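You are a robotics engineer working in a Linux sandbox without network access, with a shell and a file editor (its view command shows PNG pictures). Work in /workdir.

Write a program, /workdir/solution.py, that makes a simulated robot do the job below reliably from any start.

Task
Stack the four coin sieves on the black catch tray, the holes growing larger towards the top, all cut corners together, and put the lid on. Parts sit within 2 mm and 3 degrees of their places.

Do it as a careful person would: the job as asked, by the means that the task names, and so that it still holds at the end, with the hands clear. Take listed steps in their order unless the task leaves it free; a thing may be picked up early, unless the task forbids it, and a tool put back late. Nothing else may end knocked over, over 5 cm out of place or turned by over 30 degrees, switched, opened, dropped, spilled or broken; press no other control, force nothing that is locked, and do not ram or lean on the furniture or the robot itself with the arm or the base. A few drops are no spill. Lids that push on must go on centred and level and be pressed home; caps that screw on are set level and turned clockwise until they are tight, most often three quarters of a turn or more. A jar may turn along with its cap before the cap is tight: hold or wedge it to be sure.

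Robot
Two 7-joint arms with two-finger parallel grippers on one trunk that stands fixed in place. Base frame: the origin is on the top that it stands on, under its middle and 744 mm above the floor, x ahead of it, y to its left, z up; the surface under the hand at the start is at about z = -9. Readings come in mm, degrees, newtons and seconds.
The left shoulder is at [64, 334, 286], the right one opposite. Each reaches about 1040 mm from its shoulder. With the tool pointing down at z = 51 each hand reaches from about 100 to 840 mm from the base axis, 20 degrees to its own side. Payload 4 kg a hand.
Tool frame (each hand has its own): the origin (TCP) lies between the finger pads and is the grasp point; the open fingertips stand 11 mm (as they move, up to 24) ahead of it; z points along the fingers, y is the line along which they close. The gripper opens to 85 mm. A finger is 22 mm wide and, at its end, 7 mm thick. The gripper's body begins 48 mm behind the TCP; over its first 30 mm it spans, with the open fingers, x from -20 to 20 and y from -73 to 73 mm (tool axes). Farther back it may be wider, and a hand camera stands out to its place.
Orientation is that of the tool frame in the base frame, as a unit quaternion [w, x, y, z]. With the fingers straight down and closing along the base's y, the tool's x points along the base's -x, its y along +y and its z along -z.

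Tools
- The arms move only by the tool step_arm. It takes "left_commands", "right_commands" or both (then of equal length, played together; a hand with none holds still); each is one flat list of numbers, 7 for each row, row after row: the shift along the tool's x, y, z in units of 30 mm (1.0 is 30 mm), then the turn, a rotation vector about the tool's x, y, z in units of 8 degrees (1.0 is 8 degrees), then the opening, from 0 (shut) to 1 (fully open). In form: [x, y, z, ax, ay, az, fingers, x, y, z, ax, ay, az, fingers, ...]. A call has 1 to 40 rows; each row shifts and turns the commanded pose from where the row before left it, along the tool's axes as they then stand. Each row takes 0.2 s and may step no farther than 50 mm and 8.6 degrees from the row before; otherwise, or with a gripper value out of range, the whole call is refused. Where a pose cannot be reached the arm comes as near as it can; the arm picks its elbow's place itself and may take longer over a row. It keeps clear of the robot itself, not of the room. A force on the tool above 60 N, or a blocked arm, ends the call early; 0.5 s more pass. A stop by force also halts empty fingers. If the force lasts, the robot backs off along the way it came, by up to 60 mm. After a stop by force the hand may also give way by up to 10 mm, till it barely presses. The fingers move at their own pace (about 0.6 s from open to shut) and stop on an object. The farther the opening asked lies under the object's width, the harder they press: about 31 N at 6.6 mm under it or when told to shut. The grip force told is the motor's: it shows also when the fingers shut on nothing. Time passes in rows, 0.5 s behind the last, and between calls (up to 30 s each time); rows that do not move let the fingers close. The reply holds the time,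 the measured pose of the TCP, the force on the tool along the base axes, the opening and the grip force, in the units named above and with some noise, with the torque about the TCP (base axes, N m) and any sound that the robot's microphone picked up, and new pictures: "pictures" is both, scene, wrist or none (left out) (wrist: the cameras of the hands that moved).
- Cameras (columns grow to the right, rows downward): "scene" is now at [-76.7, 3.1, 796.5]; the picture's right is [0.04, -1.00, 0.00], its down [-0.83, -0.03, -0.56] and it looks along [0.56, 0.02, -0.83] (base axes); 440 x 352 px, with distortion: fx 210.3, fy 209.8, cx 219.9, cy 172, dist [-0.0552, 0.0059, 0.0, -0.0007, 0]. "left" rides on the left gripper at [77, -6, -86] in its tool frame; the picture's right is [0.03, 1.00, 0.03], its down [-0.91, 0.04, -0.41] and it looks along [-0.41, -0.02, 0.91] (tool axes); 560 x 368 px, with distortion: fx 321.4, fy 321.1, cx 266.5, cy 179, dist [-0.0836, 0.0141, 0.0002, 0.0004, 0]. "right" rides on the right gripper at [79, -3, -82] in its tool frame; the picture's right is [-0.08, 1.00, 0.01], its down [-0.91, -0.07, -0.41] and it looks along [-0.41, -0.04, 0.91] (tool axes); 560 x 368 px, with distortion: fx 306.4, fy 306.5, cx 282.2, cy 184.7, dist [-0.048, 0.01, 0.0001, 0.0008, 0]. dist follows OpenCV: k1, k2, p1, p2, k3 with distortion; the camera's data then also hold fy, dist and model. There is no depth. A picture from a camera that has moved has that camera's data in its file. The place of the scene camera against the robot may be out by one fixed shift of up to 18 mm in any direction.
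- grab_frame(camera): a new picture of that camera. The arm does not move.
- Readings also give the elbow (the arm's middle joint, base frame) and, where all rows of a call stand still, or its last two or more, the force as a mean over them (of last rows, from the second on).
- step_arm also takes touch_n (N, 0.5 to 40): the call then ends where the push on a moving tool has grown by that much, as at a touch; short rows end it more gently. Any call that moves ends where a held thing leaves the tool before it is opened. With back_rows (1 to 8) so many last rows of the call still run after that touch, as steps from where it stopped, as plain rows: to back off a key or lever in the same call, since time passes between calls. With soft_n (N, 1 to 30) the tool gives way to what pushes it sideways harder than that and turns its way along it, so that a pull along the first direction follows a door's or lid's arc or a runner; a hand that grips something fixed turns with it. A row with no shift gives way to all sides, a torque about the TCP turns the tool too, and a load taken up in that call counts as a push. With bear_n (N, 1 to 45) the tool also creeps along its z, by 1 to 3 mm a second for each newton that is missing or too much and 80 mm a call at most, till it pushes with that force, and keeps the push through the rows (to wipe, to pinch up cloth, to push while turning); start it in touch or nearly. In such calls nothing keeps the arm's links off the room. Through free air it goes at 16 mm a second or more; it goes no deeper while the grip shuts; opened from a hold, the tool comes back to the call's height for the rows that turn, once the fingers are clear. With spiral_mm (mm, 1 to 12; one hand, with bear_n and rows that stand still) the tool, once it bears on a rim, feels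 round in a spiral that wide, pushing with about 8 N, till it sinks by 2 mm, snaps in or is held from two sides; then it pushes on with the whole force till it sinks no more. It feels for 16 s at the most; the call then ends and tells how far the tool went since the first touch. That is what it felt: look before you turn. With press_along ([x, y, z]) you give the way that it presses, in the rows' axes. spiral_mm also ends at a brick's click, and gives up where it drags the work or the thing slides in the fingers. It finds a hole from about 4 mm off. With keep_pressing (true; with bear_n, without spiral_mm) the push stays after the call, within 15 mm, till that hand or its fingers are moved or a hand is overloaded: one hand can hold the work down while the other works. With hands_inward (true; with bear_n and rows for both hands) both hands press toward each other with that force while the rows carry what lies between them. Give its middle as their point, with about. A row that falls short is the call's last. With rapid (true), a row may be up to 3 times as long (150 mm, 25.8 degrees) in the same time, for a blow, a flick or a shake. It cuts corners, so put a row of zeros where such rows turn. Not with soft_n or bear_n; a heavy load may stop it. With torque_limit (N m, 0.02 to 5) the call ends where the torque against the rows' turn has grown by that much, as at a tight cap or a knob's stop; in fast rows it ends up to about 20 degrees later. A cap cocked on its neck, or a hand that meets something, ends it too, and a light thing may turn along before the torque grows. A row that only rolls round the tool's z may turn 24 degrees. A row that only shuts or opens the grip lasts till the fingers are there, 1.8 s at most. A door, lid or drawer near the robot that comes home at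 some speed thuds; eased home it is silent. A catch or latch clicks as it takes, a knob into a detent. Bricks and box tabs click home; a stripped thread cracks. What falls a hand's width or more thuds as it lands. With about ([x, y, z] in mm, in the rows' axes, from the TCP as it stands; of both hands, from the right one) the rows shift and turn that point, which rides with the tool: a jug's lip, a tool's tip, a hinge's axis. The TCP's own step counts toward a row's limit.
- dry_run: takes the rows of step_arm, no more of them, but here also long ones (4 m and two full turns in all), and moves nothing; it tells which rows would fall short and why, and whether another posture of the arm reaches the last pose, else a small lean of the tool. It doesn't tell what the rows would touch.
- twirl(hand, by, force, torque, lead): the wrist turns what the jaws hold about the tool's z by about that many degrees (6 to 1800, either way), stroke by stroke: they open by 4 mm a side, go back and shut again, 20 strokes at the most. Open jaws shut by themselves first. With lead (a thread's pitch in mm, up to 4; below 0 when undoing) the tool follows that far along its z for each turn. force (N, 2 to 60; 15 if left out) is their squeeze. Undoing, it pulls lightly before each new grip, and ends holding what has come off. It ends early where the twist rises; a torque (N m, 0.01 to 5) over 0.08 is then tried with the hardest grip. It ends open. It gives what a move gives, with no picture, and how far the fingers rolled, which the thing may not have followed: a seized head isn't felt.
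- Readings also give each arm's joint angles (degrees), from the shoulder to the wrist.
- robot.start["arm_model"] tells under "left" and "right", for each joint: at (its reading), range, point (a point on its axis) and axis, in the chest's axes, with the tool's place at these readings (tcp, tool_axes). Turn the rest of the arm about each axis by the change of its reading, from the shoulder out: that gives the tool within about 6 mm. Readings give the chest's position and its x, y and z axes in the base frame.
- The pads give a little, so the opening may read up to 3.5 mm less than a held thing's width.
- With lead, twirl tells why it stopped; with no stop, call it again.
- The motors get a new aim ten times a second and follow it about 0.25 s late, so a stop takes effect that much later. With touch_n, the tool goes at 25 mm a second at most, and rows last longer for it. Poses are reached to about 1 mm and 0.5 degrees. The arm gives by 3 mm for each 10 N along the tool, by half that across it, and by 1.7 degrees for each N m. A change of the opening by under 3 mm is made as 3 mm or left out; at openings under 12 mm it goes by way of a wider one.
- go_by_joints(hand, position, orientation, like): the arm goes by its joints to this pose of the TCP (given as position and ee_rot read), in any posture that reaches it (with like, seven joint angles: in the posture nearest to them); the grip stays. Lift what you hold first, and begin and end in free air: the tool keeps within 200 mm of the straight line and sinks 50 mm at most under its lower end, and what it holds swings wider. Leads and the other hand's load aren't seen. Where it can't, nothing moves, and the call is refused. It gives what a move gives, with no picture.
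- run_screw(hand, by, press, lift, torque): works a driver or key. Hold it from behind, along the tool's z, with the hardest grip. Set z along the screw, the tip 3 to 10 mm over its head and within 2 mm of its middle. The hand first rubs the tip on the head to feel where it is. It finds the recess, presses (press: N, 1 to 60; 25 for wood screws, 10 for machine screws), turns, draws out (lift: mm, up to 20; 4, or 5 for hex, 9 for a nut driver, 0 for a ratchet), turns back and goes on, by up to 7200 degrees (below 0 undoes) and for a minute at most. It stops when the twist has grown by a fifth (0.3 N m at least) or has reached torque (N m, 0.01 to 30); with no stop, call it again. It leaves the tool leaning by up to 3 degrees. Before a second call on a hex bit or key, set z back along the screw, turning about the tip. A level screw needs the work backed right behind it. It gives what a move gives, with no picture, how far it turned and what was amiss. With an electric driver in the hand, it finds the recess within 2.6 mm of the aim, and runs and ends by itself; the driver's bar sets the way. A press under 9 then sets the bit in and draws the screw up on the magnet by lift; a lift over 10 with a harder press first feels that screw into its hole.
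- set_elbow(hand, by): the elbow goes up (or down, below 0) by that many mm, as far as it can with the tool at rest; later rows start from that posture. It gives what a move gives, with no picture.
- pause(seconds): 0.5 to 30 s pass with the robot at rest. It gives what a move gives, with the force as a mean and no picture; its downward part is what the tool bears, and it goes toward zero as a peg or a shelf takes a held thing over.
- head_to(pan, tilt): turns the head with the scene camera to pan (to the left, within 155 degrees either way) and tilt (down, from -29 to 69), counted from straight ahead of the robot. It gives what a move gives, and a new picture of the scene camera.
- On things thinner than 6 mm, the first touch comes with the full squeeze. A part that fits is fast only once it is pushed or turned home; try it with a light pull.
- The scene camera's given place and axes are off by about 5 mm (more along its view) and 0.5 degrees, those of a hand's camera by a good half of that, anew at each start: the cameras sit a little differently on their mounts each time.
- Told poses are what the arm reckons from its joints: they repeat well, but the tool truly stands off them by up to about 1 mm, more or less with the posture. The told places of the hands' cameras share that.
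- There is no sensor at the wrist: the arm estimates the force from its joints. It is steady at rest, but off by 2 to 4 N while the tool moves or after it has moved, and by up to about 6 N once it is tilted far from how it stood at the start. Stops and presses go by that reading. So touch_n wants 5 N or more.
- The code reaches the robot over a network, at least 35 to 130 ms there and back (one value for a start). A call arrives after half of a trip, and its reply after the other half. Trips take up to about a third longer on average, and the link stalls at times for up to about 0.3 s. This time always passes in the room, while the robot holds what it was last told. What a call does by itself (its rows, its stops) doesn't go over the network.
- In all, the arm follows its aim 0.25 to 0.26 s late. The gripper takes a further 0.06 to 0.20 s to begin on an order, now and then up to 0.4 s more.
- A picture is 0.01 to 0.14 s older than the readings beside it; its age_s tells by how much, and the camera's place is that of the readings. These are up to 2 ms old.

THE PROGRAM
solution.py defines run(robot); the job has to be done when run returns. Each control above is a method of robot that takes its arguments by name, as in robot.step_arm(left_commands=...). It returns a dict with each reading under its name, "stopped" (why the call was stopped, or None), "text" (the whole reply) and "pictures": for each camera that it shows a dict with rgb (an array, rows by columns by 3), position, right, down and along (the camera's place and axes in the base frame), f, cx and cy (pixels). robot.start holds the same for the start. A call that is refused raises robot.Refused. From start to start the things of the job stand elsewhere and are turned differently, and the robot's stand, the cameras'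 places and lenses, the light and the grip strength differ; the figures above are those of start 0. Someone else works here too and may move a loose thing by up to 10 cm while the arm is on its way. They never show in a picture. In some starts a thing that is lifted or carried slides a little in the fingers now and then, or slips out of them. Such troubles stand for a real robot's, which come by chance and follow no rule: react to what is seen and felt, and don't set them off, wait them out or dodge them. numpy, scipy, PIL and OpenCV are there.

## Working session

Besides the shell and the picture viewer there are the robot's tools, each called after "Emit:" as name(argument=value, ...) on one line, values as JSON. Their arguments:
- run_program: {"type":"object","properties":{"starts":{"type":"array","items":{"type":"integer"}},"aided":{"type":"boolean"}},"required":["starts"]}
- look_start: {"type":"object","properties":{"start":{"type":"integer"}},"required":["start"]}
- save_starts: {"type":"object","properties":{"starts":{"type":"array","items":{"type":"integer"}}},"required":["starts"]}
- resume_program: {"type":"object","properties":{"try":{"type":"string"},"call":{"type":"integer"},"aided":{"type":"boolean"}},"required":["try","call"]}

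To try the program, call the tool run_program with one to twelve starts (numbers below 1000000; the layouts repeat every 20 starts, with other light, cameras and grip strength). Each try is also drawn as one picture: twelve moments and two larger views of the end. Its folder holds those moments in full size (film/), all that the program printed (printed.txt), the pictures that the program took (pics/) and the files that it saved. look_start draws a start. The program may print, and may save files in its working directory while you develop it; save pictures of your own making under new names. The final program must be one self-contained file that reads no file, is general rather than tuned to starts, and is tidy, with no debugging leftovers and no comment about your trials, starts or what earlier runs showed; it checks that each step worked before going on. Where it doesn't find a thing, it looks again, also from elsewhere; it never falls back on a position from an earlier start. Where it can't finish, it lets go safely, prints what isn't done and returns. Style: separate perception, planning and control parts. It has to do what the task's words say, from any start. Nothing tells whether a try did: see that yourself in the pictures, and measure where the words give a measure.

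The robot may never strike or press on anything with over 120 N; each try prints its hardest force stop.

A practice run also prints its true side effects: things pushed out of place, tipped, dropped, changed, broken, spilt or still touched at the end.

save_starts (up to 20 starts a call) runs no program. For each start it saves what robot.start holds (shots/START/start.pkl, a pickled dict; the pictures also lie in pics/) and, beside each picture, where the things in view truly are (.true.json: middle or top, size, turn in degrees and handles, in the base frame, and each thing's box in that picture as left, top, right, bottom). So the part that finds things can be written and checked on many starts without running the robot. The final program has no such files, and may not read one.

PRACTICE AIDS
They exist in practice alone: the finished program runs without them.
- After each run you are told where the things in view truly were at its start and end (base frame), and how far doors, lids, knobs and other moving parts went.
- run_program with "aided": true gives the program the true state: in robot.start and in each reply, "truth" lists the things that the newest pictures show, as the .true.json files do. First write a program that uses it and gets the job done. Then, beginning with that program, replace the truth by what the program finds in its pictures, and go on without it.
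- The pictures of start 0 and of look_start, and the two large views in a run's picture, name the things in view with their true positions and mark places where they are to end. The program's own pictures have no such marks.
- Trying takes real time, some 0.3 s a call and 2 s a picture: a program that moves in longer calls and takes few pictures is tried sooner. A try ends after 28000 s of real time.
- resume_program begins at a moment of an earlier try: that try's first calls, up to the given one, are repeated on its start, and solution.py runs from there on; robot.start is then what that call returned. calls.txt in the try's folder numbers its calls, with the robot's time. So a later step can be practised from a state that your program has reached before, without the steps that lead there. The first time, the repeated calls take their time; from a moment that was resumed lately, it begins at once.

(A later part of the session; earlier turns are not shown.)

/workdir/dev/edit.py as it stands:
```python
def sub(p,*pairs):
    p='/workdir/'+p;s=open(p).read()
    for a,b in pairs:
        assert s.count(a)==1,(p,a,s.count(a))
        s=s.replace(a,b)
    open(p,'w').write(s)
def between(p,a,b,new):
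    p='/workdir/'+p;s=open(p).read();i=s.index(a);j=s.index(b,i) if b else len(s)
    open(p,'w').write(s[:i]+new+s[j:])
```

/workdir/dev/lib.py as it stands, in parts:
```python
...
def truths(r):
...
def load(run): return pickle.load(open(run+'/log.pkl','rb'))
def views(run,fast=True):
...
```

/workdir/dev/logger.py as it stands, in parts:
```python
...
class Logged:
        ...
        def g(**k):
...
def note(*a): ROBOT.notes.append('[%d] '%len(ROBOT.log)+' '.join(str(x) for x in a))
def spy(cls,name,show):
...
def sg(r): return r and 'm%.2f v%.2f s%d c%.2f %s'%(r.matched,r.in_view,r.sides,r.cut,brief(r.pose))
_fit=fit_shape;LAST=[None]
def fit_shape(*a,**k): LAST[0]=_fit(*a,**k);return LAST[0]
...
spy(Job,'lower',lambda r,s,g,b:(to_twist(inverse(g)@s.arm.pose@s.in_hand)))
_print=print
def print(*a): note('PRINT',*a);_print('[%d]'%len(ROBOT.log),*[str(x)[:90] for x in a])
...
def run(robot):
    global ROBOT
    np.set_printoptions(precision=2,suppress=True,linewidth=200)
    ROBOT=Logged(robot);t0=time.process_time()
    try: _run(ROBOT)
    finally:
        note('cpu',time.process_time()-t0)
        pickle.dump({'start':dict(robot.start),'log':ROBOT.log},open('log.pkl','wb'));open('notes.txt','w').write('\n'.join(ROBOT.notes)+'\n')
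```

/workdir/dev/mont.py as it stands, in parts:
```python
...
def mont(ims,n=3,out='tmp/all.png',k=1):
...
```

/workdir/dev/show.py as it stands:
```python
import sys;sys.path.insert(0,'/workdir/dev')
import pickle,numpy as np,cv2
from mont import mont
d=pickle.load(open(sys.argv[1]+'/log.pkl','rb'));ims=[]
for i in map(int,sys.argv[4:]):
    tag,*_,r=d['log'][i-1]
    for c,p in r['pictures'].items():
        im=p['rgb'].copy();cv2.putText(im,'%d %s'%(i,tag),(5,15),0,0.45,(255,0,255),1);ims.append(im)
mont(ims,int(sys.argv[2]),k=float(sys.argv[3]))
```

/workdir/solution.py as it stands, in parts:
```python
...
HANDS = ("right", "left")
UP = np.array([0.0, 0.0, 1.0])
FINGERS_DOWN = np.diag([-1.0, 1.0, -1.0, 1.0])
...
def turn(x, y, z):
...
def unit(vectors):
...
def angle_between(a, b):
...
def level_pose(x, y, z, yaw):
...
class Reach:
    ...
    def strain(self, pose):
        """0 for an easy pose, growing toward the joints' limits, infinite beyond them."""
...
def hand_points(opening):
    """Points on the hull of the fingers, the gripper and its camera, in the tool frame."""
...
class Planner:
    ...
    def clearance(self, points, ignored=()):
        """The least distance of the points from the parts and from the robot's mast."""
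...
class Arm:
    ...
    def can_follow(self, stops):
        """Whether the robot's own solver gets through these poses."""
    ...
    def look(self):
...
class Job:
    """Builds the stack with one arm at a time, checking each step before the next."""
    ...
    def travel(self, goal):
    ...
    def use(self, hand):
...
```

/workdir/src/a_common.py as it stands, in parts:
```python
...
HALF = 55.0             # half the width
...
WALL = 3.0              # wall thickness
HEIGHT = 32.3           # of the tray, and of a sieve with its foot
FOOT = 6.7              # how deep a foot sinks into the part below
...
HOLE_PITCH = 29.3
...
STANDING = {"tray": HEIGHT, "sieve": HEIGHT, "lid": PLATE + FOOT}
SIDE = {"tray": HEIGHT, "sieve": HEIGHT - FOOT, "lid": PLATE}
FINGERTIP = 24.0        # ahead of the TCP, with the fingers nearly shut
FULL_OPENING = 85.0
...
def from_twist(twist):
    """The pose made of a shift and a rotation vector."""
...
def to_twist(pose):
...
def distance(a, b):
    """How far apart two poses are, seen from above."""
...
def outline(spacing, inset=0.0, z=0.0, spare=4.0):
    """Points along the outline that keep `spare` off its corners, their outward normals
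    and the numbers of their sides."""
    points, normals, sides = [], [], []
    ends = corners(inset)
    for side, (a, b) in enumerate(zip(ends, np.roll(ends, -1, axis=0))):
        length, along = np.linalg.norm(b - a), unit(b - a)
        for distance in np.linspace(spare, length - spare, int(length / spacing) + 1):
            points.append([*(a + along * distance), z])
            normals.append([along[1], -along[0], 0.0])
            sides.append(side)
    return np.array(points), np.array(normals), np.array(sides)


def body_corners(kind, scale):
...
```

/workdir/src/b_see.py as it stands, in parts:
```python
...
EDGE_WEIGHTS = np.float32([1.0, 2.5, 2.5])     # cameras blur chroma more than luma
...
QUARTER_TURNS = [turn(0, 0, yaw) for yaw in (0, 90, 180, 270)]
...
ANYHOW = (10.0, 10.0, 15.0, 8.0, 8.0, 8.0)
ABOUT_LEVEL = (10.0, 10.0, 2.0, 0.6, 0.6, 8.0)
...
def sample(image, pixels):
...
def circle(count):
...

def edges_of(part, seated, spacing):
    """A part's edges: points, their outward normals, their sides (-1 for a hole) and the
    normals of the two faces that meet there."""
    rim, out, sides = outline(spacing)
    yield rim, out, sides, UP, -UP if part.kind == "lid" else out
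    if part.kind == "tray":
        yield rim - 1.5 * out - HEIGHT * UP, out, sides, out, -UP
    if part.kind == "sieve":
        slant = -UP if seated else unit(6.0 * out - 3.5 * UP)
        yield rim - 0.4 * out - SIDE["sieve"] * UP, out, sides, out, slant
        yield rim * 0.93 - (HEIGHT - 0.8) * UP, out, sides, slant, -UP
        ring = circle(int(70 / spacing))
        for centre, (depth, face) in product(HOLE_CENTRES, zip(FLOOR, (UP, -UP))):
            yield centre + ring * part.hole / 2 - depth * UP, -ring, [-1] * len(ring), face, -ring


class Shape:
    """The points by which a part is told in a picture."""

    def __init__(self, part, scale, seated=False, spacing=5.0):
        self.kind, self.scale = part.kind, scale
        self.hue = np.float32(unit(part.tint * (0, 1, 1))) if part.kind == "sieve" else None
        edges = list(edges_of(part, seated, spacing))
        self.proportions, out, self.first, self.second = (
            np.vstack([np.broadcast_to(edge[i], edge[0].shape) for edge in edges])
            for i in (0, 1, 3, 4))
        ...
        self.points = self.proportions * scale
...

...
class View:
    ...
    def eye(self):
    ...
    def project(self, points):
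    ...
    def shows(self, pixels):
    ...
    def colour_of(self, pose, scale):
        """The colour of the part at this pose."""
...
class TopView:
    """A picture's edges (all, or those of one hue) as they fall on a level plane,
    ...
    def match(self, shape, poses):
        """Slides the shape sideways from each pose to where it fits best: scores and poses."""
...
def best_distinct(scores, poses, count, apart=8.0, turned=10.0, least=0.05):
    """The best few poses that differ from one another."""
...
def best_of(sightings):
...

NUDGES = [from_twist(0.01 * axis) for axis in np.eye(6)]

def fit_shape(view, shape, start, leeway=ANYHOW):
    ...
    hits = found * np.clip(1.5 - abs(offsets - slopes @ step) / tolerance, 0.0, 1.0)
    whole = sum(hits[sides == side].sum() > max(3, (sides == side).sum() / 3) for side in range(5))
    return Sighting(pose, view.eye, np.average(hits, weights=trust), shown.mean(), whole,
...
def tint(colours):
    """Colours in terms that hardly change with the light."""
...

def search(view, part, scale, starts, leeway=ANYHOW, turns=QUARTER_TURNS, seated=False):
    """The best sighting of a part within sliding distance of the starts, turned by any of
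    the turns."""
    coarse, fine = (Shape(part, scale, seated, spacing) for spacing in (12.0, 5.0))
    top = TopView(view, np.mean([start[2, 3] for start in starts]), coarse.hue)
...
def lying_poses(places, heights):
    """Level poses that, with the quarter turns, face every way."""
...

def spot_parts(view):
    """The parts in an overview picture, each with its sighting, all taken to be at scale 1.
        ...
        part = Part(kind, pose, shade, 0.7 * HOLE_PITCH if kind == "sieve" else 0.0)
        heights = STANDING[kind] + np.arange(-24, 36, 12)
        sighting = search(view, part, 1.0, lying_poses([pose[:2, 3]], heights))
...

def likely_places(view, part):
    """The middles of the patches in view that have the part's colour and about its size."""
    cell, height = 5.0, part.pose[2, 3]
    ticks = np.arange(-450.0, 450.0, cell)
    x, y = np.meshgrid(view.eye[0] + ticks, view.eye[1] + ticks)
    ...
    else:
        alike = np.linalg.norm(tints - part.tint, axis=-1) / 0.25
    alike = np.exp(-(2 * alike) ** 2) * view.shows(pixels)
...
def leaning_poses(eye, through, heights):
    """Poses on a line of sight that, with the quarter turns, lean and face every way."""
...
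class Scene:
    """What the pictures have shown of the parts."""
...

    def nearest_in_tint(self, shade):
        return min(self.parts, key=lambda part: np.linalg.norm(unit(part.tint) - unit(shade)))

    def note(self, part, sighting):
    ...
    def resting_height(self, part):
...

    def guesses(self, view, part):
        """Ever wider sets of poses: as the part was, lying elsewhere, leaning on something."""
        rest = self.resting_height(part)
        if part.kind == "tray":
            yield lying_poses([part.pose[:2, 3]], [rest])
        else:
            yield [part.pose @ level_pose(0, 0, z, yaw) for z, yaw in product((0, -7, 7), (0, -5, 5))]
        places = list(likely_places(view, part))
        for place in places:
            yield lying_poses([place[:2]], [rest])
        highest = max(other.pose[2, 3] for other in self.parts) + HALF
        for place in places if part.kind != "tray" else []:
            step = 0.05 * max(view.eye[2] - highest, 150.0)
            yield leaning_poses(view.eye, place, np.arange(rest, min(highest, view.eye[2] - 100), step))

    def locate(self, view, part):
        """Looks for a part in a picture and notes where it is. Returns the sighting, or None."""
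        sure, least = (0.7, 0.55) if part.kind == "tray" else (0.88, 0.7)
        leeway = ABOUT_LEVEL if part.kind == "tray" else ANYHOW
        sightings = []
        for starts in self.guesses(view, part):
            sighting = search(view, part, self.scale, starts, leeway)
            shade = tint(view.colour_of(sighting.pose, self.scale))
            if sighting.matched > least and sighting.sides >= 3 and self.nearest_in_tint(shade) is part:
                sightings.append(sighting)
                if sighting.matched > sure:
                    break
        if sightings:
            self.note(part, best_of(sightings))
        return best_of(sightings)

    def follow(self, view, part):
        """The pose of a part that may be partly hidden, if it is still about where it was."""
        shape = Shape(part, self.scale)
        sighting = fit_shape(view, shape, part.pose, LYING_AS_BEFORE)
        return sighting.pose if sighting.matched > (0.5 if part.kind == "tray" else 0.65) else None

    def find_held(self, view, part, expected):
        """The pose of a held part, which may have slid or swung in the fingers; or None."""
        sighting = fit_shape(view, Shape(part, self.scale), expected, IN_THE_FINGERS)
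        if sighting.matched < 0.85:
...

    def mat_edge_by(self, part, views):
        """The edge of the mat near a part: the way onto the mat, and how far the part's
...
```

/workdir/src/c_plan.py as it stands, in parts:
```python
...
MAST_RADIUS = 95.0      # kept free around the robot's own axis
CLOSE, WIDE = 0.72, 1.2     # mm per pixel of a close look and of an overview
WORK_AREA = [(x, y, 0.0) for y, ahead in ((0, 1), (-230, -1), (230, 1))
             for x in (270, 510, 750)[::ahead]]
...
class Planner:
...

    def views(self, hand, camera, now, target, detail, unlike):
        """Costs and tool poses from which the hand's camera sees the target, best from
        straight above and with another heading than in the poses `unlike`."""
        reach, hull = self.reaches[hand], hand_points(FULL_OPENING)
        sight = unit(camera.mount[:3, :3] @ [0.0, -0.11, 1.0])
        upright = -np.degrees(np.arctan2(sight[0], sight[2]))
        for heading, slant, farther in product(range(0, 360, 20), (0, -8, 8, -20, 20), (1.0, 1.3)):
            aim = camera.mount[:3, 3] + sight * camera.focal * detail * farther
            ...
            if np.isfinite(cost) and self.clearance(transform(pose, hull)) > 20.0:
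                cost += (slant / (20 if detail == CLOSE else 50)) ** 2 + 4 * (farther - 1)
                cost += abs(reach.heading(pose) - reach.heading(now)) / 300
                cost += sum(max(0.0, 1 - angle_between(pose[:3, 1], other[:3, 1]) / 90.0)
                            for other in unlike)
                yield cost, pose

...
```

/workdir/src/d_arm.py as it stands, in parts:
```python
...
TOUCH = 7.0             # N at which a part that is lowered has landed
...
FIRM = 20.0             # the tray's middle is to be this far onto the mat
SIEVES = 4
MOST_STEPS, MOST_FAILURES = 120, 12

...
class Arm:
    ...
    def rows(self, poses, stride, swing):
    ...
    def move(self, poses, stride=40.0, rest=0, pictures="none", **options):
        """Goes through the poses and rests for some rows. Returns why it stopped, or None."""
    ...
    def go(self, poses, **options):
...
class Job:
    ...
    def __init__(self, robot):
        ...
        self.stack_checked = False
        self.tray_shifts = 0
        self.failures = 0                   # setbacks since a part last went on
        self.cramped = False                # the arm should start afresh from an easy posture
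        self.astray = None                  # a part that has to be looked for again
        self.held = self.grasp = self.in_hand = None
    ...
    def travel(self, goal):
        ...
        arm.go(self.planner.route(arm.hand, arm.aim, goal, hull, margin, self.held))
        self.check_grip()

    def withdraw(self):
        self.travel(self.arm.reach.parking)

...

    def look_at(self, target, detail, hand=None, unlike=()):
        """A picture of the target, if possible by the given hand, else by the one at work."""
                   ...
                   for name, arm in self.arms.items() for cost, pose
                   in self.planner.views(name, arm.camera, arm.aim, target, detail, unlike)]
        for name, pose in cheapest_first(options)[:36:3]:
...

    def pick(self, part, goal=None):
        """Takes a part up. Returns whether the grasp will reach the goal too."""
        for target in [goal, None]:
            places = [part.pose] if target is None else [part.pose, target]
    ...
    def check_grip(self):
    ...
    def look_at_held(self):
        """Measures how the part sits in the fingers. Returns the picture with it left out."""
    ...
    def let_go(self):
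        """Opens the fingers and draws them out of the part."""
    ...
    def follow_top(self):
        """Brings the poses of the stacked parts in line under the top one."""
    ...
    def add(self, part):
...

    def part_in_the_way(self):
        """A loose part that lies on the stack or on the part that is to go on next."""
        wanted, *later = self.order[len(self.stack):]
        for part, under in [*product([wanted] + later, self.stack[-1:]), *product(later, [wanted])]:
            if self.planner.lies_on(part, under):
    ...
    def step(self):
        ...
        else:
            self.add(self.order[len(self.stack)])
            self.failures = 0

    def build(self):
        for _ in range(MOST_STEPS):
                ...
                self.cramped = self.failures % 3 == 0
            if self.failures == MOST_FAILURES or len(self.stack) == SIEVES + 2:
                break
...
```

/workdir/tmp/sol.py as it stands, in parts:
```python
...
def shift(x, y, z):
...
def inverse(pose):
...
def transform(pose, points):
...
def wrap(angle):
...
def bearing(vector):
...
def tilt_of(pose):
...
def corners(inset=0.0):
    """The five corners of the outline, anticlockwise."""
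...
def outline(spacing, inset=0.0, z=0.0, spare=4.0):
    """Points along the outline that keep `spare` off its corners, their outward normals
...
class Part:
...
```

View /workdir/tmp/all.png

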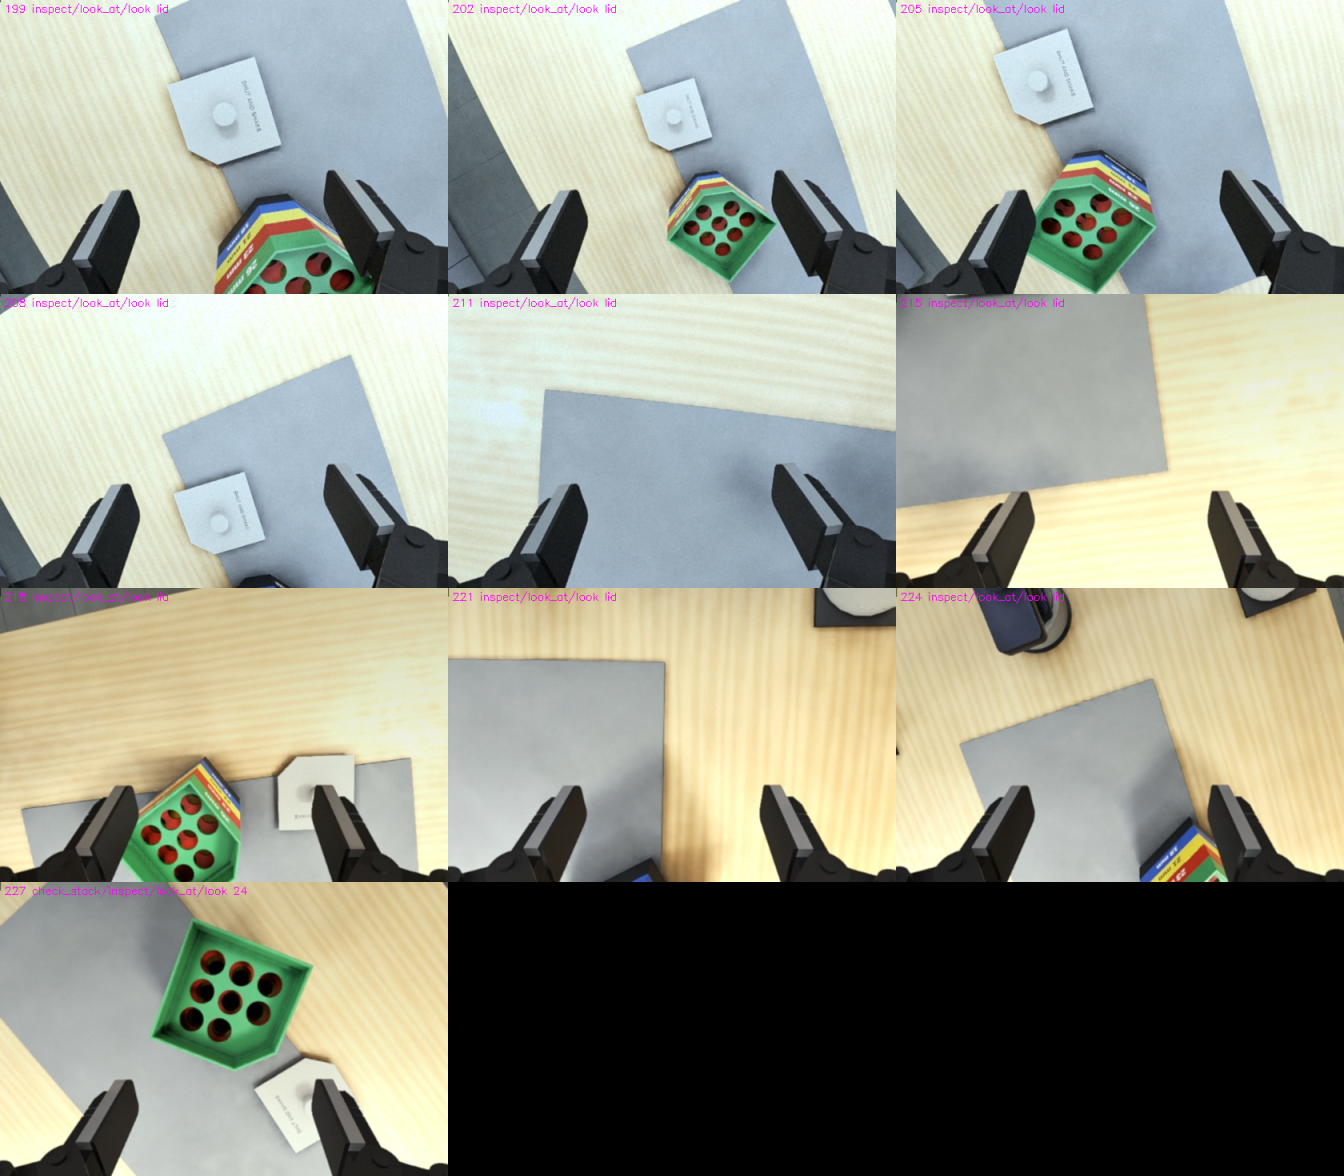

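```bash
cd /workdir && cat > tmp/t23.py <<'E'
import sys;sys.path.insert(0,'dev')
from lib import *
import re
def stand(v,pose,s):
    rim,out,sides=outline(5.0)
    px=[v.project(transform(pose,(rim+d*out)*s)) for d in(-3,3)];ok=v.shows(px[0])&v.shows(px[1])
    own=v.colour_of(pose,s)
    a,b=[np.linalg.norm((sample(v.colours,p)-own)*EDGE_WEIGHTS,axis=1)[ok] for p in px]
    return np.array([np.median(a),np.median(b),np.median(b)/np.median(a)])
for run in sorted(glob.glob('runs/012_*')+glob.glob('runs/009_*')+glob.glob('runs/008_*')):
    n=0
    for i,tag,r,v in views(run):
        T=truths(r)
        if 'look_at/look lid' not in tag: continue
        s=[t[1] for t in truths(load(run)['start']).values()][0]
        p=Part('lid',None,np.array([.2,0,0]))
        if 'sorter' in T and n<2:
            f=fit_shape(v,Shape(p,s),T['sorter'][0]);n+=1
            print(run[-3:],i,'%.2f'%f.matched,stand(v,f.pose,s),end=' | ')
        if run.endswith('17') and i in(208,211,218,221,224):
            p.pose=shift(0,0,30);p.tint=np.array([.25,.02,-.04])
            for pl in likely_places(v,p):
                f=search(v,p,s,leaning_poses(v.eye,pl,np.arange(10,120,15)))
                print('\n   false',i,'%.2f tilt %.0f'%(f.matched,tilt_of(f.pose)),stand(v,f.pose,s),end='')
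    print()
E
python3 tmp/t23.py
```

```text
rt0 130 1.00 [  5.4  112.14  20.75] | rt0 147 1.00 [  4.77 102.97  21.58] | 
rt9 109 1.00 [  0.56 134.9  239.99] | rt9 126 1.00 [  0.46 101.82 221.93] | 
rt1 122 1.00 [  3.89 157.77  40.53] | rt1 139 1.00 [  3.05 121.    39.61] | 

rt3 111 1.00 [  2.13 123.15  57.81] | rt3 128 1.00 [  2.4  110.35  45.92] | 
rt4 109 1.00 [  2.29 123.94  54.22] | rt4 126 1.00 [ 2.5  88.99 35.57] | 
rt5 139 1.00 [  2.36 140.78  59.78] | rt5 156 1.00 [  2.59 117.71  45.51] | 
rt6 111 1.00 [  2.56 122.06  47.71] | rt6 128 1.00 [  0.67  79.1  117.83] | 
rt7 141 1.00 [  3.53 129.24  36.66] | rt7 158 1.00 [  3.52 112.46  31.91] | 
rt8 131 1.00 [  0.59 135.81 229.31] | rt8 148 1.00 [  1.65 117.07  70.94] | 
t10 114 1.00 [  3.71 144.81  38.99] | t10 131 1.00 [  3.91 105.75  27.05] | 
t11 136 1.00 [  2.56 110.44  43.11] | t11 153 1.00 [ 4.32 87.8  20.33] | 
t12 170 1.00 [  3.09 105.15  34.03] | t12 187 1.00 [ 1.8  84.11 46.71] | 
t13 124 1.00 [  2.05 125.16  61.18] | t13 141 1.00 [ 1.67 89.31 53.47] | 
t14 130 1.00 [  3.24 166.05  51.3 ] | t14 147 1.00 [  0.73 133.11 182.49] | 
t15 115 1.00 [  2.6  133.9   51.44] | t15 132 1.00 [  3.73 113.08  30.29] | 
t16 137 1.00 [  3.33 151.41  45.46] | t16 154 1.00 [  3.14 107.09  34.08] | 
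t17 185 1.00 [ 4.43 91.29 20.61] | t17 199 1.00 [ 5.22 80.53 15.42] | 
   false 208 0.43 tilt 51 [5.54 7.05 1.27]
   false 208 0.35 tilt 65 [8.87 9.7  1.09]
   false 208 0.28 tilt 52 [6.75 7.79 1.16]
   false 211 0.26 tilt 68 [7.1  8.96 1.26]
   false 211 0.29 tilt 61 [12.59 12.6   1.  ]
   false 211 0.83 tilt 62 [13.65 14.36  1.05]
   false 218 0.52 tilt 66 [33.08 37.48  1.13]
   false 218 0.46 tilt 66 [4.46 7.48 1.68]
   false 218 0.50 tilt 62 [4.16 8.22 1.98]
   false 221 0.34 tilt 51 [14.25 16.23  1.14]
   false 221 0.47 tilt 81 [13.93 15.35  1.1 ]
   false 221 0.45 tilt 74 [ 9.25 20.1   2.17]
   false 224 0.11 tilt 53 [4.19 4.29 1.02]
   false 224 0.29 tilt 55 [10.94 13.77  1.26]
   false 224 0.27 tilt 56 [ 9.75 10.67  1.09]
t18 125 1.00 [  1.76 115.96  65.99] | t18 142 1.00 [ 3.11 86.08 27.69] | 
t19 176 1.00 [ 2.01 97.35 48.42] | t19 193 1.00 [ 1.95 77.03 39.4 ] | 
rt2 175 1.00 [  3.07 106.97  34.9 ] | rt2 192 1.00 [ 3.97 96.61 24.36] | 
```

```bash
cd /workdir && cat > dev/p5.py <<'E'

def run(robot):
    job=Job(robot);sc=job.scene
    T=robot.grab_frame(camera='scene')['truth']
    x=[x for x in T if 'lid' in x['name']][0];s=sc.scale=x['size'][0]/110
    lid=Part('lid',level_pose(*x['centre'],x['yaw'])@shift(0,0,-6.8*s));sc.parts=[lid];sc.ground=lid.pose[2,3]-138*s
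    target=lid.pose[:3,3]-62*UP
    for hand in HANDS:
        arm=job.use(hand);cam=arm.camera
        sight = unit(cam.mount[:3, :3] @ [0.0, -0.11, 1.0]);upright = -np.degrees(np.arctan2(sight[0], sight[2]))
        for slant in (55,-55):
            ok=[]
            for heading in range(0,360,45):
                aim=cam.mount[:3,3]+sight*245
                pose=level_pose(*target,x['yaw']+heading)@FINGERS_DOWN@turn(0,upright+slant,0)@shift(*-aim)
                if arm.reach.strain(pose)<1 and job.planner.clearance(transform(pose,hand_points(85)))>20 and arm.can_follow([pose]):
                    job.travel(pose);arm.look();ok.append(heading)
            print(hand,slant,round(angle_between(pose[:3,2],-UP)),ok)
E
cat src/*.py dev/p5.py dev/logger.py > solution.py
```

```text
(no output)
```

Emit:
resume_program(try="012_start18", call=143, aided=true)

```text
start 18: the program crashed; ended at 223 s after 0 calls; force stops 0; side effects: none; picture: runs/013_start18/film.png
truly, at the start (base frame, mm): catch tray middle [436.0, 132.0, 16.0], turned 60.0 degrees; blue coin sieve middle [673.0, -134.0, 16.0], turned 46.0 degrees; yellow coin sieve middle [668.0, 140.0, 16.0], turned 137.0 degrees; red coin sieve middle [238.0, 7.0, 16.0], turned 97.0 degrees; green coin sieve middle [407.0, -117.0, 16.0], turned 151.0 degrees; sorter lid middle [250.0, -146.0, 17.0], turned 95.0 degrees; grey desk pad middle [439.0, 0.0, -2.0], turned -180.0 degrees
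truly, at the end (base frame, mm): catch tray middle [436.0, 132.0, 16.0], turned 60.0 degrees; blue coin sieve middle [437.0, 132.0, 42.0], turned 60.0 degrees; yellow coin sieve middle [437.0, 131.0, 67.0], turned 60.0 degrees; red coin sieve middle [437.0, 130.0, 93.0], turned 60.0 degrees; green coin sieve middle [437.0, 130.0, 119.0], turned 60.0 degrees; sorter lid middle [437.0, 129.0, 146.0], turned 59.0 degrees
Traceback (most recent call last):
  File "solution.py", line 1509, in run
    try: _run(ROBOT)
         ~~~~^^^^^^^
  File "solution.py", line 1445, in run
    job=Job(robot);sc=job.scene
  File "solution.py", line 1090, in __init__
    self.arms = {hand: Arm(robot, hand) for hand in HANDS}
                       ~~~^^^^^^^^^^^^^
  File "solution.py", line 1003, in __init__
    self.reach, self.camera = Reach(robot.start, hand), Camera(robot.start, hand)
                                                        ~~~~~~^^^^^^^^^^^^^^^^^^^
  File "solution.py", line 326, in __init__
    self.focal = self.view(reading).focal[0]
                 ~~~~~~~~~^^^^^^^^^
  File "solution.py", line 329, in view
    view, width = View(reading, self.hand), reading[self.hand + "_gripper_width"]
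                  ~~~~^^^^^^^^^^^^^^^^^^^^
  File "solution.py", line 245, in __init__
    picture = reading["pictures"][hand]
              ~~~~~~~~~~~~~~~~~~~^^^^^^
KeyError: 'right'
```

```bash
cd /workdir && python3 - <<'E'
import sys;sys.path.insert(0,'dev')
from edit import *
sub('dev/logger.py',("    ROBOT=Logged(robot);t0","""    if 'left' not in (robot.start.get('pictures') or {}):
        k={h+'_commands':[0]*6+[min(1,robot.start[h+'_gripper_width']/85)] for h in HANDS}
        robot.start={**robot.start,**robot.step_arm(pictures='both',**k)}
    ROBOT=Logged(robot);t0"""))
E
cat src/*.py dev/p5.py dev/logger.py > solution.py
```

```text
(no output)
```

Emit:
resume_program(try="012_start18", call=143, aided=true)

```text
start 18: the program ran to its end; ended at 253 s after 12 calls; force stops 0; side effects: none; picture: runs/014_start18/film.png
truly, at the start (base frame, mm): catch tray middle [436.0, 132.0, 16.0], turned 60.0 degrees; blue coin sieve middle [673.0, -134.0, 16.0], turned 46.0 degrees; yellow coin sieve middle [668.0, 140.0, 16.0], turned 137.0 degrees; red coin sieve middle [238.0, 7.0, 16.0], turned 97.0 degrees; green coin sieve middle [407.0, -117.0, 16.0], turned 151.0 degrees; sorter lid middle [250.0, -146.0, 17.0], turned 95.0 degrees; grey desk pad middle [439.0, 0.0, -2.0], turned -180.0 degrees
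truly, at the end (base frame, mm): catch tray middle [436.0, 132.0, 16.0], turned 60.0 degrees; blue coin sieve middle [437.0, 132.0, 42.0], turned 60.0 degrees; yellow coin sieve middle [437.0, 131.0, 67.0], turned 60.0 degrees; red coin sieve middle [437.0, 130.0, 93.0], turned 60.0 degrees; green coin sieve middle [437.0, 130.0, 119.0], turned 60.0 degrees; sorter lid middle [437.0, 129.0, 146.0], turned 59.0 degrees; grey desk pad middle [439.0, 0.0, -2.0], turned -180.0 degrees
[1] right 55 73 []
[4] right -55 37 [270]
[11] left 55 70 [0, 180]
[11] left -55 40 []
```

```bash
cd /workdir && python3 dev/show.py runs/014_start18 3 0.9 $(grep -E " look " runs/014_start18/notes.txt | sed 's/\].*//; s/\[//' | head -9)
```

```text
(no output)
```

View /workdir/tmp/all.png

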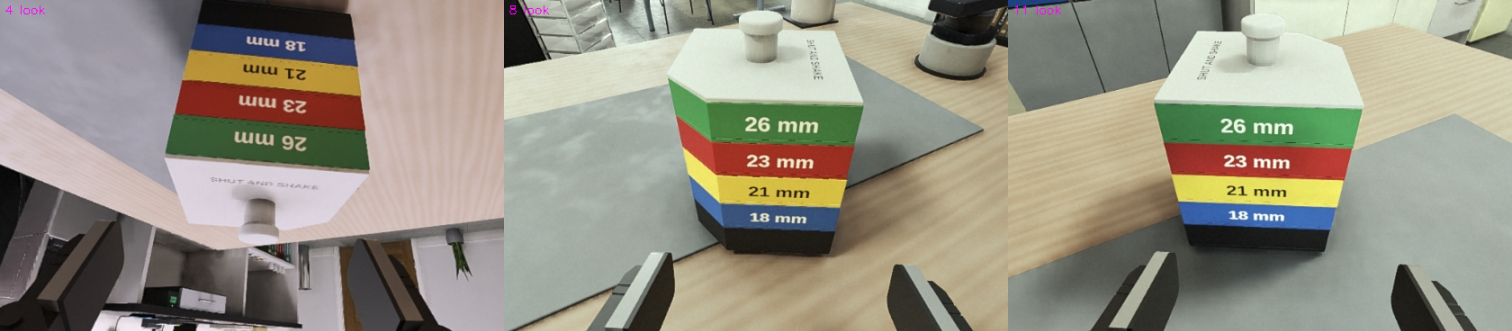

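```bash
cd /workdir && cat > dev/side.py <<'E'
from lib import *
def side_offsets(v,tray,s):
    """per layer: offsets across the view of left & right silhouette corner edges (mm), slope"""
    C=corners()*s;eye=transform(inverse(tray),v.eye);ang=[wrap(bearing(c-eye[:2])-bearing(-eye[:2])) for c in C];rows=[]
    for ci,sg in((np.argmin(ang),-1),(np.argmax(ang),1)):
        c=C[ci];n=sg*np.cross(UP,unit(np.r_[c-eye[:2],0]))
        for k in range(5):
            z=(k*25.6-np.linspace(4,21.6,14))*s;d=np.arange(-6,6.01,.1)
            P=np.r_[c,0]+z[:,None,None]*UP+d[:,None]*n;px=v.project(transform(tray,P));ok=v.shows(px).all(1)
            col=sample(v.colours,px)*np.float32([1,1,1]);g=np.linalg.norm(ndimage.gaussian_filter1d(col,4,axis=1,order=1),axis=2)
            o=d[g.argmax(1)]
            rows.append((k,n[:2],np.median(o[ok]) if ok.any() else np.nan))
    return rows
if __name__=='__main__':
  for i,tag,r,v in views(sys.argv[1]):
    T=truths(r);tray,s,_=T['catch'];rows=side_offsets(v,tray,s)
    a=np.array([x[2] for x in rows]).reshape(2,5);print(i,unit(rows[0][1]-rows[5][1]),(a[0]-a[1])/2,'fat',(a[0]+a[1])/2)
E
python3 dev/side.py runs/014_start18; python3 - <<'E'
import sys;sys.path.insert(0,'dev')
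from lib import *
mont([v.rgb[0:300,140:420] for i,t,r,v in views('runs/014_start18')][1:],2,k=2.6)
E
```

```text
4 [-1.   -0.08] [0.05 0.35 0.77 1.1  1.4 ] fat [-0.15 -0.35 -0.48 -0.8  -0.9 ]
8 [0.01 1.  ] [ 0.4   0.   -0.5  -0.97 -1.3 ] fat [-0.1  -0.2  -0.3  -0.53 -0.6 ]
11 [ 0.06 -1.  ] [0.45 0.9  1.42 1.85 2.2 ] fat [-0.25 -0.    0.27  0.35  0.6 ]
```

View /workdir/tmp/all.png

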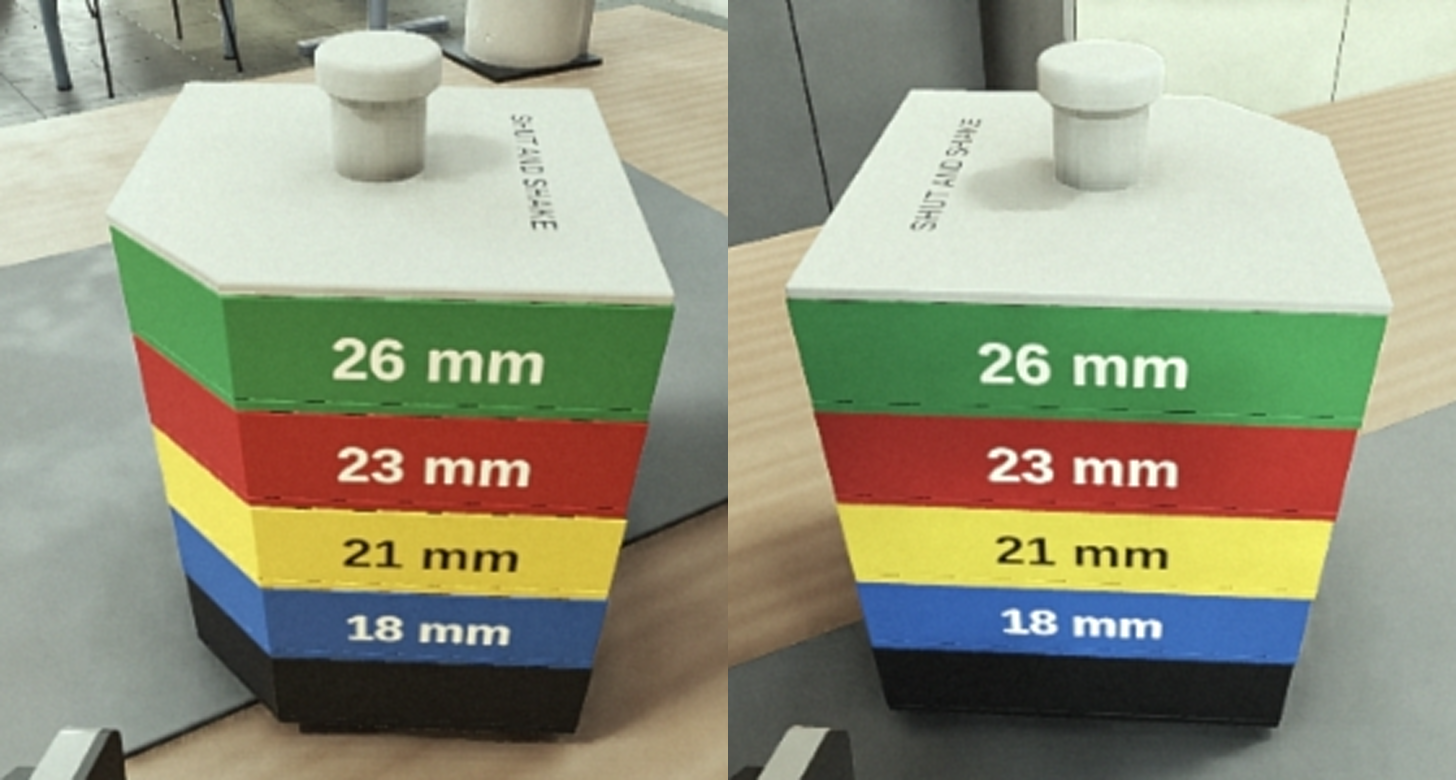

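```bash
cd /workdir && python3 - <<'E'
import sys;sys.path.insert(0,'dev')
from edit import *
sub('src/a_common.py',('SIDE = {"tray": HEIGHT,','SIDE = {"tray": HEIGHT - FOOT,'),
("HEIGHT = 32.3           # of the tray, and of a sieve with its foot","HEIGHT = 32.3           # of the tray or a sieve, with its foot"),
("for distance in np.linspace(spare, length - spare, int(length / spacing) + 1):\n            points.append([*(a + along * distance), z])","for way in np.linspace(spare, length - spare, int(length / spacing) + 1):\n            points.append([*(a + along * way), z])"))
between('src/b_see.py','def edges_of(','        ring = circle(int(70','''def edges_of(part, spacing):
    """A part's edges: points, their outward normals, their sides (-1 for a hole) and the
    normals of the two faces that meet there."""
    rim, out, sides = outline(spacing)
    yield rim, out, sides, UP, -UP if part.kind == "lid" else out
    if part.kind != "lid":
        slant = unit(6.0 * out - 3.5 * UP)
        yield rim - 0.4 * out - SIDE[part.kind] * UP, out, sides, out, slant
        yield rim * 0.93 - (HEIGHT - 0.8) * UP, out, sides, slant, -UP
    if part.kind == "sieve":
''')
sub('src/b_see.py',("scale, seated=False, spacing=5.0","scale, spacing=5.0"),("edges_of(part, seated, spacing))","edges_of(part, spacing))"),
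("turns=QUARTER_TURNS, seated=False)","turns=QUARTER_TURNS)"),("Shape(part, scale, seated, spacing)","Shape(part, scale, spacing)"),
('''NUDGES = [from''','''def stands_out(view, pose, scale):
    """Whether the outline at this pose parts an even colour from a different background."""
    own = view.colour_of(pose, scale)
    bands = [view.project(transform(pose, outline(5.0)[0] * scale * size)) for size in (0.94, 1.06)]
    shown = view.shows(bands[0]) & view.shows(bands[1])
    inside, outside = (np.linalg.norm(sample(view.colours, band) - own, axis=1) for band in bands)
    return shown.any() and np.median(outside[shown]) > 4.0 * np.median(inside[shown])


NUDGES = [from'''),
('''    whole = sum(hits''','''    if shape.kind == "lid":     # the grain of wood has edges too
        hits *= stands_out(view, pose, shape.scale)
    whole = sum(hits'''),
)
between('src/b_see.py','def spot_parts(','        heights = STANDING[kind] + np.arange(-24','''def kind_of(shade):
    return "sieve" if np.linalg.norm(shade[1:]) > 0.11 else "tray" if shade[0] < 0 else "lid"


def find_outlines(view, scale, grounds):
    """Rough poses and tints of the parts that lie anywhere in view at about these heights."""
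    top = TopView(view, np.mean(grounds) + HEIGHT / 2)
    matches = [top.match(Shape(Part(kind), scale, 12.0),
                         lying_poses(top.places, np.add(grounds, STANDING[kind] * scale)))
               for kind in ("tray", "lid")]
    scores, poses = map(np.concatenate, zip(*matches))
    return [(pose, tint(view.colour_of(pose, scale)))
            for pose in best_distinct(scores, poses, 8, apart=80.0, turned=120.0, least=0.15)]


def spot_parts(view):
    """The parts in an overview picture, each with its sighting, all taken to be at scale 1.
    They lie about level with the robot's foot."""
    for pose, shade in find_outlines(view, 1.0, (-10.0, 10.0)):
        kind = kind_of(shade)
        part = Part(kind, pose, shade, 0.7 * HOLE_PITCH if kind == "sieve" else 0.0)
''')
sub('src/b_see.py',('''def likely_places(view, part):''','''def upright_edges(view, part, pose, scale):
    """For the left and the right corner of a stacked part, seen aslant: the level direction
    across the line of sight, and how far that way the corner is from where the pose has it."""
    points = transform(pose, np.c_[corners(), np.zeros(5)] * scale)
    angles = [wrap(bearing(point - view.eye) - bearing(pose[:3, 3] - view.eye)) for point in points]
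    for corner, side in ((points[np.argmin(angles)], -1), (points[np.argmax(angles)], 1)):
        out = side * unit(np.cross(UP, corner - view.eye))
        edge = corner - np.linspace(0.2, 0.8, 12)[:, None] * SIDE[part.kind] * scale * UP
        steps = np.arange(-7.0, 7.0, 0.1)
        pixels = view.project(edge[:, None] + steps[:, None] * out)
        pixels = pixels[view.shows(pixels).all(axis=1)]
        if len(pixels) < 4:
            yield out, np.nan
        else:
            colours = sample(view.colours, pixels).mean(axis=0)
            change = ndimage.gaussian_filter1d(colours, 4.0, axis=0, order=1, mode="nearest")
            yield out, steps[np.linalg.norm(change, axis=1).argmax()]


def likely_places(view, part, height):'''),
("    cell, height = 5.0, part.pose[2, 3]\n    ticks = np.arange(-450.0, 450.0, cell)","    ticks = np.arange(-450.0, 450.0, 5.0)"),
("axis=-1) / 0.25","axis=-1) / 0.12"),
('''    def nearest_in_tint(self, shade):
        return min(self.parts, key=lambda part: np.linalg.norm(unit(part.tint) - unit(shade)))
''','''    def known_by(self, shade):
        """The part that has this tint."""
        return min((part for part in self.parts if part.kind == kind_of(shade)),
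                   key=lambda part: angle_between(part.tint[1:], shade[1:]))
'''))
between('src/b_see.py','    def guesses(','    def follow(','''    def guesses(self, view, part):
        """Ever wider sets of poses: as the part was, lying elsewhere, leaning on something."""
        rest = self.resting_height(part)
        if part.kind == "tray":
            yield lying_poses([part.pose[:2, 3]], [rest])
        else:
            yield [part.pose @ level_pose(0, 0, z, yaw) for z in (0, -7, 7) for yaw in (0, -5, 5)]
        for pose, shade in find_outlines(view, self.scale, [self.ground]):
            if self.known_by(shade) is part:
                yield lying_poses([pose[:2, 3]], [rest])
        highest = min(max(other.pose[2, 3] for other in self.parts) + HALF, view.eye[2] - 100.0)
        heights = np.arange(rest, highest, 0.05 * max(view.eye[2] - highest, 150.0))
        if part.kind != "tray" and len(heights):
            for place in likely_places(view, part, heights.mean()):
                yield leaning_poses(view.eye, place, heights)

    def could_rest(self, part, pose):
        """Whether the part at this pose lies on the ground, or on or against another part."""
        points = transform(pose, body_corners(part.kind, self.scale))
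        over_ground = points[:, 2].min() - self.ground
        propped = any(distance(pose, other.pose) < 3 * HALF and other.pose[2, 3] > points[:, 2].min() - 45.0
                      for other in self.parts if other is not part)
        return over_ground > -15.0 and (propped or over_ground < 25.0 and tilt_of(pose) < 12.0)

    def locate(self, view, part):
        """Looks for a part in a picture and notes where it is. Returns the sighting, or None."""
        sure, least = (0.7, 0.55) if part.kind == "tray" else (0.85, 0.7)
        leeway = ABOUT_LEVEL if part.kind == "tray" else ANYHOW
        best = None
        for starts in self.guesses(view, part):
            sighting = search(view, part, self.scale, starts, leeway)
            shade = tint(view.colour_of(sighting.pose, self.scale))
            if (sighting.matched > least and sighting.sides >= 3 and self.known_by(shade) is part
                    and self.could_rest(part, sighting.pose)):
                best = best_of([best or sighting, sighting])
                self.note(part, best)
                if sighting.matched > sure:
                    part.tint = shade
                    break
        return best

''')
sub('src/b_see.py',('''    def mat_edge_by(''','''    def lean_of(self, stack, views):
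        """How far the top of a stack stands off its bottom, the play of all seats added up.
        A third unknown takes up the amount by which one part looks fatter than another."""
        rows, sums = [np.diag([0.1, 0.1, 1.0])], [0.0, 0.0, 0.0]
        for view in views:
            edges = [upright_edges(view, part, part.pose, self.scale) for part in stack]
            for corner in zip(*edges):
                ways, offsets = zip(*corner)
                steps = np.clip(np.diff(offsets), -1.0, 1.0)
                if np.isfinite(steps).all():
                    rows.append([*ways[0][:2], 1.0])
                    sums.append(steps.sum())
        return np.linalg.lstsq(np.vstack(rows), sums, rcond=None)[0] * (1, 1, 0)

    def mat_edge_by('''))
sub('src/c_plan.py',
('''CLOSE, WIDE = 0.72, 1.2     # mm per pixel of a close look and of an overview
''','''
# Kinds of look: mm per pixel, and the cost of each slant from straight above.
CLOSE = 0.72, {0: 0.0, 8: 0.16, 20: 1.0}
WIDE = 1.2, {0: 0.0, 8: 0.03, 20: 0.16}
ASLANT = 0.72, {48: 0.0, 40: 0.2, 33: 0.6}

'''),
("now, target, detail, unlike):","now, target, look, unlike):"),
('''sees the target, best from
        straight above and with another heading than in the poses `unlike`."""
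        reach, hull = self.reaches[hand], hand_points(FULL_OPENING)
''','''sees the target, best at
        right angles to the poses `unlike`."""
        reach, hull = self.reaches[hand], hand_points(FULL_OPENING)
        detail, slant_costs = look
        slants = sorted({side * slant for slant in slant_costs for side in (1, -1)})
'''),
("range(0, 360, 20), (0, -8, 8, -20, 20), (1.0, 1.3))","range(0, 360, 20), slants, (1.0, 1.3))"),
("(slant / (20 if detail == CLOSE else 50)) ** 2 +","slant_costs[abs(slant)] +"),
('''                cost += sum(max(0.0, 1 - angle_between(pose[:3, 1], other[:3, 1]) / 90.0)
                            for other in unlike)
''','''                cost += sum((pose[:3, 1] @ other[:3, 1]) ** 2 for other in unlike)
'''))
sub('src/d_arm.py',("target, detail, hand=None","target, look, hand=None"),("arm.aim, target, detail, unlike","arm.aim, target, look, unlike"),
('''    def pick(self, part, goal=None):
        """Takes a part up. Returns whether the grasp will reach the goal too."""
''','''    def grab(self, part, goal=None):
        """Takes hold of a part. Returns whether the grasp will reach the goal too."""
'''),
('''        self.check_grip()
        arm.go([shift(*12.0 * unit(part.pose[:3, 2] + UP)) @ arm.aim], stride=6.0)
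        self.check_grip()
''','''        part.pose = seen
        self.check_grip()

    def pick(self, part, goal=None):
        """Takes a part up. Returns whether the grasp will reach the goal too."""
        reaches = self.grab(part, goal)
        self.arm.go([shift(*12.0 * unit(part.pose[:3, 2] + UP)) @ self.arm.aim], stride=6.0)
        self.check_grip()
        return reaches
'''),
('''    def part_in_the_way(self):''','''    def straighten(self):
        """Measures how the stack leans within the play of its seats and, if need be, draws
        its top back over the tray by the lid. Returns whether it was left as is."""
        *boxes, lid = self.stack
        self.follow_top()
        middle = (boxes[0].pose + boxes[-2].pose)[:3, 3] / 2
        views = [self.look_at(middle, ASLANT), self.look_at(middle, ASLANT, unlike=[self.arm.aim])]
        lean = self.scene.lean_of(boxes, [view for view in views if view])
        self.leans.append(np.linalg.norm(lean))
        if self.leans[-1] < STRAIGHT + 0.15 * len(self.leans) or len(self.leans) > 5:
            return True
        self.grab(lid)
        self.look_at_held()
        way = (lid.pose - self.arm.pose @ self.in_hand)[:2, 3] - 1.2 * lean[:2]
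        self.arm.move([shift(*way, 0.0) @ self.arm.aim], stride=1.0, touch_n=TOUCH)
        self.let_go()
        self.stack_checked = False
        return False

    def part_in_the_way(self):'''),
("        wanted, *later = self.order[len(self.stack):]\n        for part, under in [*product([wanted] + later, self.stack[-1:]), *product(later, [wanted])]:",
 "        loose = self.order[len(self.stack):]\n        for part, under in [*product(loose, self.stack[-1:]), *product(loose[1:], loose[:1])]:"),
('''        else:
            self.add(self.order[len(self.stack)])
            self.failures = 0
''','''        elif self.stack != self.order:
            self.add(self.order[len(self.stack)])
            self.failures = 0
        else:
            self.done = self.straighten()
'''),
("if self.failures == MOST_FAILURES or len(self.stack) == SIEVES + 2:","if self.done or self.failures == MOST_FAILURES:"),
("        self.tray_shifts = 0\n","        self.tray_shifts = 0\n        self.leans = []                     # of the whole stack, as measured each time\n        self.done = False\n"),
("SIEVES = 4\n","STRAIGHT = 0.7          # a stack that leans no more than about this is left alone\nSIEVES = 4\n"),
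)
sub('dev/logger.py',("_print=print","spy(Scene,'lean_of',lambda r,s,st,vs:(r,[_lean(s,st,[v]) for v in vs]))\n_print=print"),("_fit=fit_shape;","_lean=Scene.lean_of;_fit=fit_shape;"))
E
bash dev/mk.sh; cat > tmp/t24.py <<'E'
import sys;sys.path.insert(0,'dev')
from lib import *
# tray fits with the new model
out=defaultdict(list)
for run in sorted(glob.glob('runs/012_*')+glob.glob('runs/009_*')+glob.glob('runs/008_*')):
    for i,tag,r,v in views(run):
        T=truths(r)
        if i>130 or 'catch' not in T or not(tag.endswith('tray') or ('held' in tag and 'blue' in T and 50<T['blue'][0][2,3]-T['catch'][0][2,3])): continue
        P,s,t=T['catch'];p=Part('tray',P,np.array([-.2,0,0]))
        for nm,lw in(('level',ABOUT_LEVEL),('any',ANYHOW)):
            f=fit_shape(v,Shape(p,s),P@from_twist([1,-1,-1,0,0,1]),lw);e=to_twist(inverse(P)@f.pose)
            out[tag.split('/')[-2],nm,t>1].append([f.matched,np.hypot(*e[:2]),abs(e[2]+1),abs(tilt_of(f.pose)-t),abs(e[5])])
for k in sorted(out): a=np.array(out[k]);print(k,len(a),'min m %.2f'%a[:,0].min(),'med',np.median(a,0),'max',a.max(0)[1:])
E
python3 tmp/t24.py
```

```text
('look_at', 'any', False) 27 min m 0.80 med [0.93 0.92 0.87 0.42 0.27] max [2.22 6.59 8.39 0.66]
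('look_at', 'any', True) 9 min m 0.92 med [0.96 1.1  0.79 0.42 0.46] max [1.79 1.19 0.75 0.67]
('look_at', 'level', False) 27 min m 0.71 med [0.93 0.89 0.72 0.05 0.19] max [2.21 3.95 0.17 0.65]
('look_at', 'level', True) 9 min m 0.81 med [0.83 0.52 0.55 3.87 0.4 ] max [1.23 1.11 4.85 0.63]
('look_at_held', 'any', False) 22 min m 0.52 med [0.79 1.27 0.63 0.79 0.23] max [4.32 3.57 9.97 1.97]
('look_at_held', 'any', True) 2 min m 0.74 med [0.86 0.39 1.3  0.25 0.13] max [0.58 1.53 0.28 0.23]
('look_at_held', 'level', False) 22 min m 0.49 med [0.79 1.09 0.51 0.09 0.21] max [3.   1.59 0.43 0.72]
('look_at_held', 'level', True) 2 min m 0.52 med [0.63 1.16 0.56 3.94 0.31] max [1.93 0.58 3.94 0.44]
('take', 'any', False) 4 min m 0.92 med [0.97 1.52 1.33 0.4  0.41] max [2.56 2.4  0.7  0.53]
('take', 'any', True) 6 min m 0.83 med [0.87 3.24 2.27 1.65 0.67] max [8.51 4.87 3.28 2.87]
('take', 'level', False) 4 min m 0.92 med [0.99 1.43 1.16 0.2  0.38] max [2.66 2.17 0.41 0.55]
('take', 'level', True) 6 min m 0.54 med [0.73 2.2  1.32 3.83 3.08] max [5.23 3.23 4.78 3.67]
```

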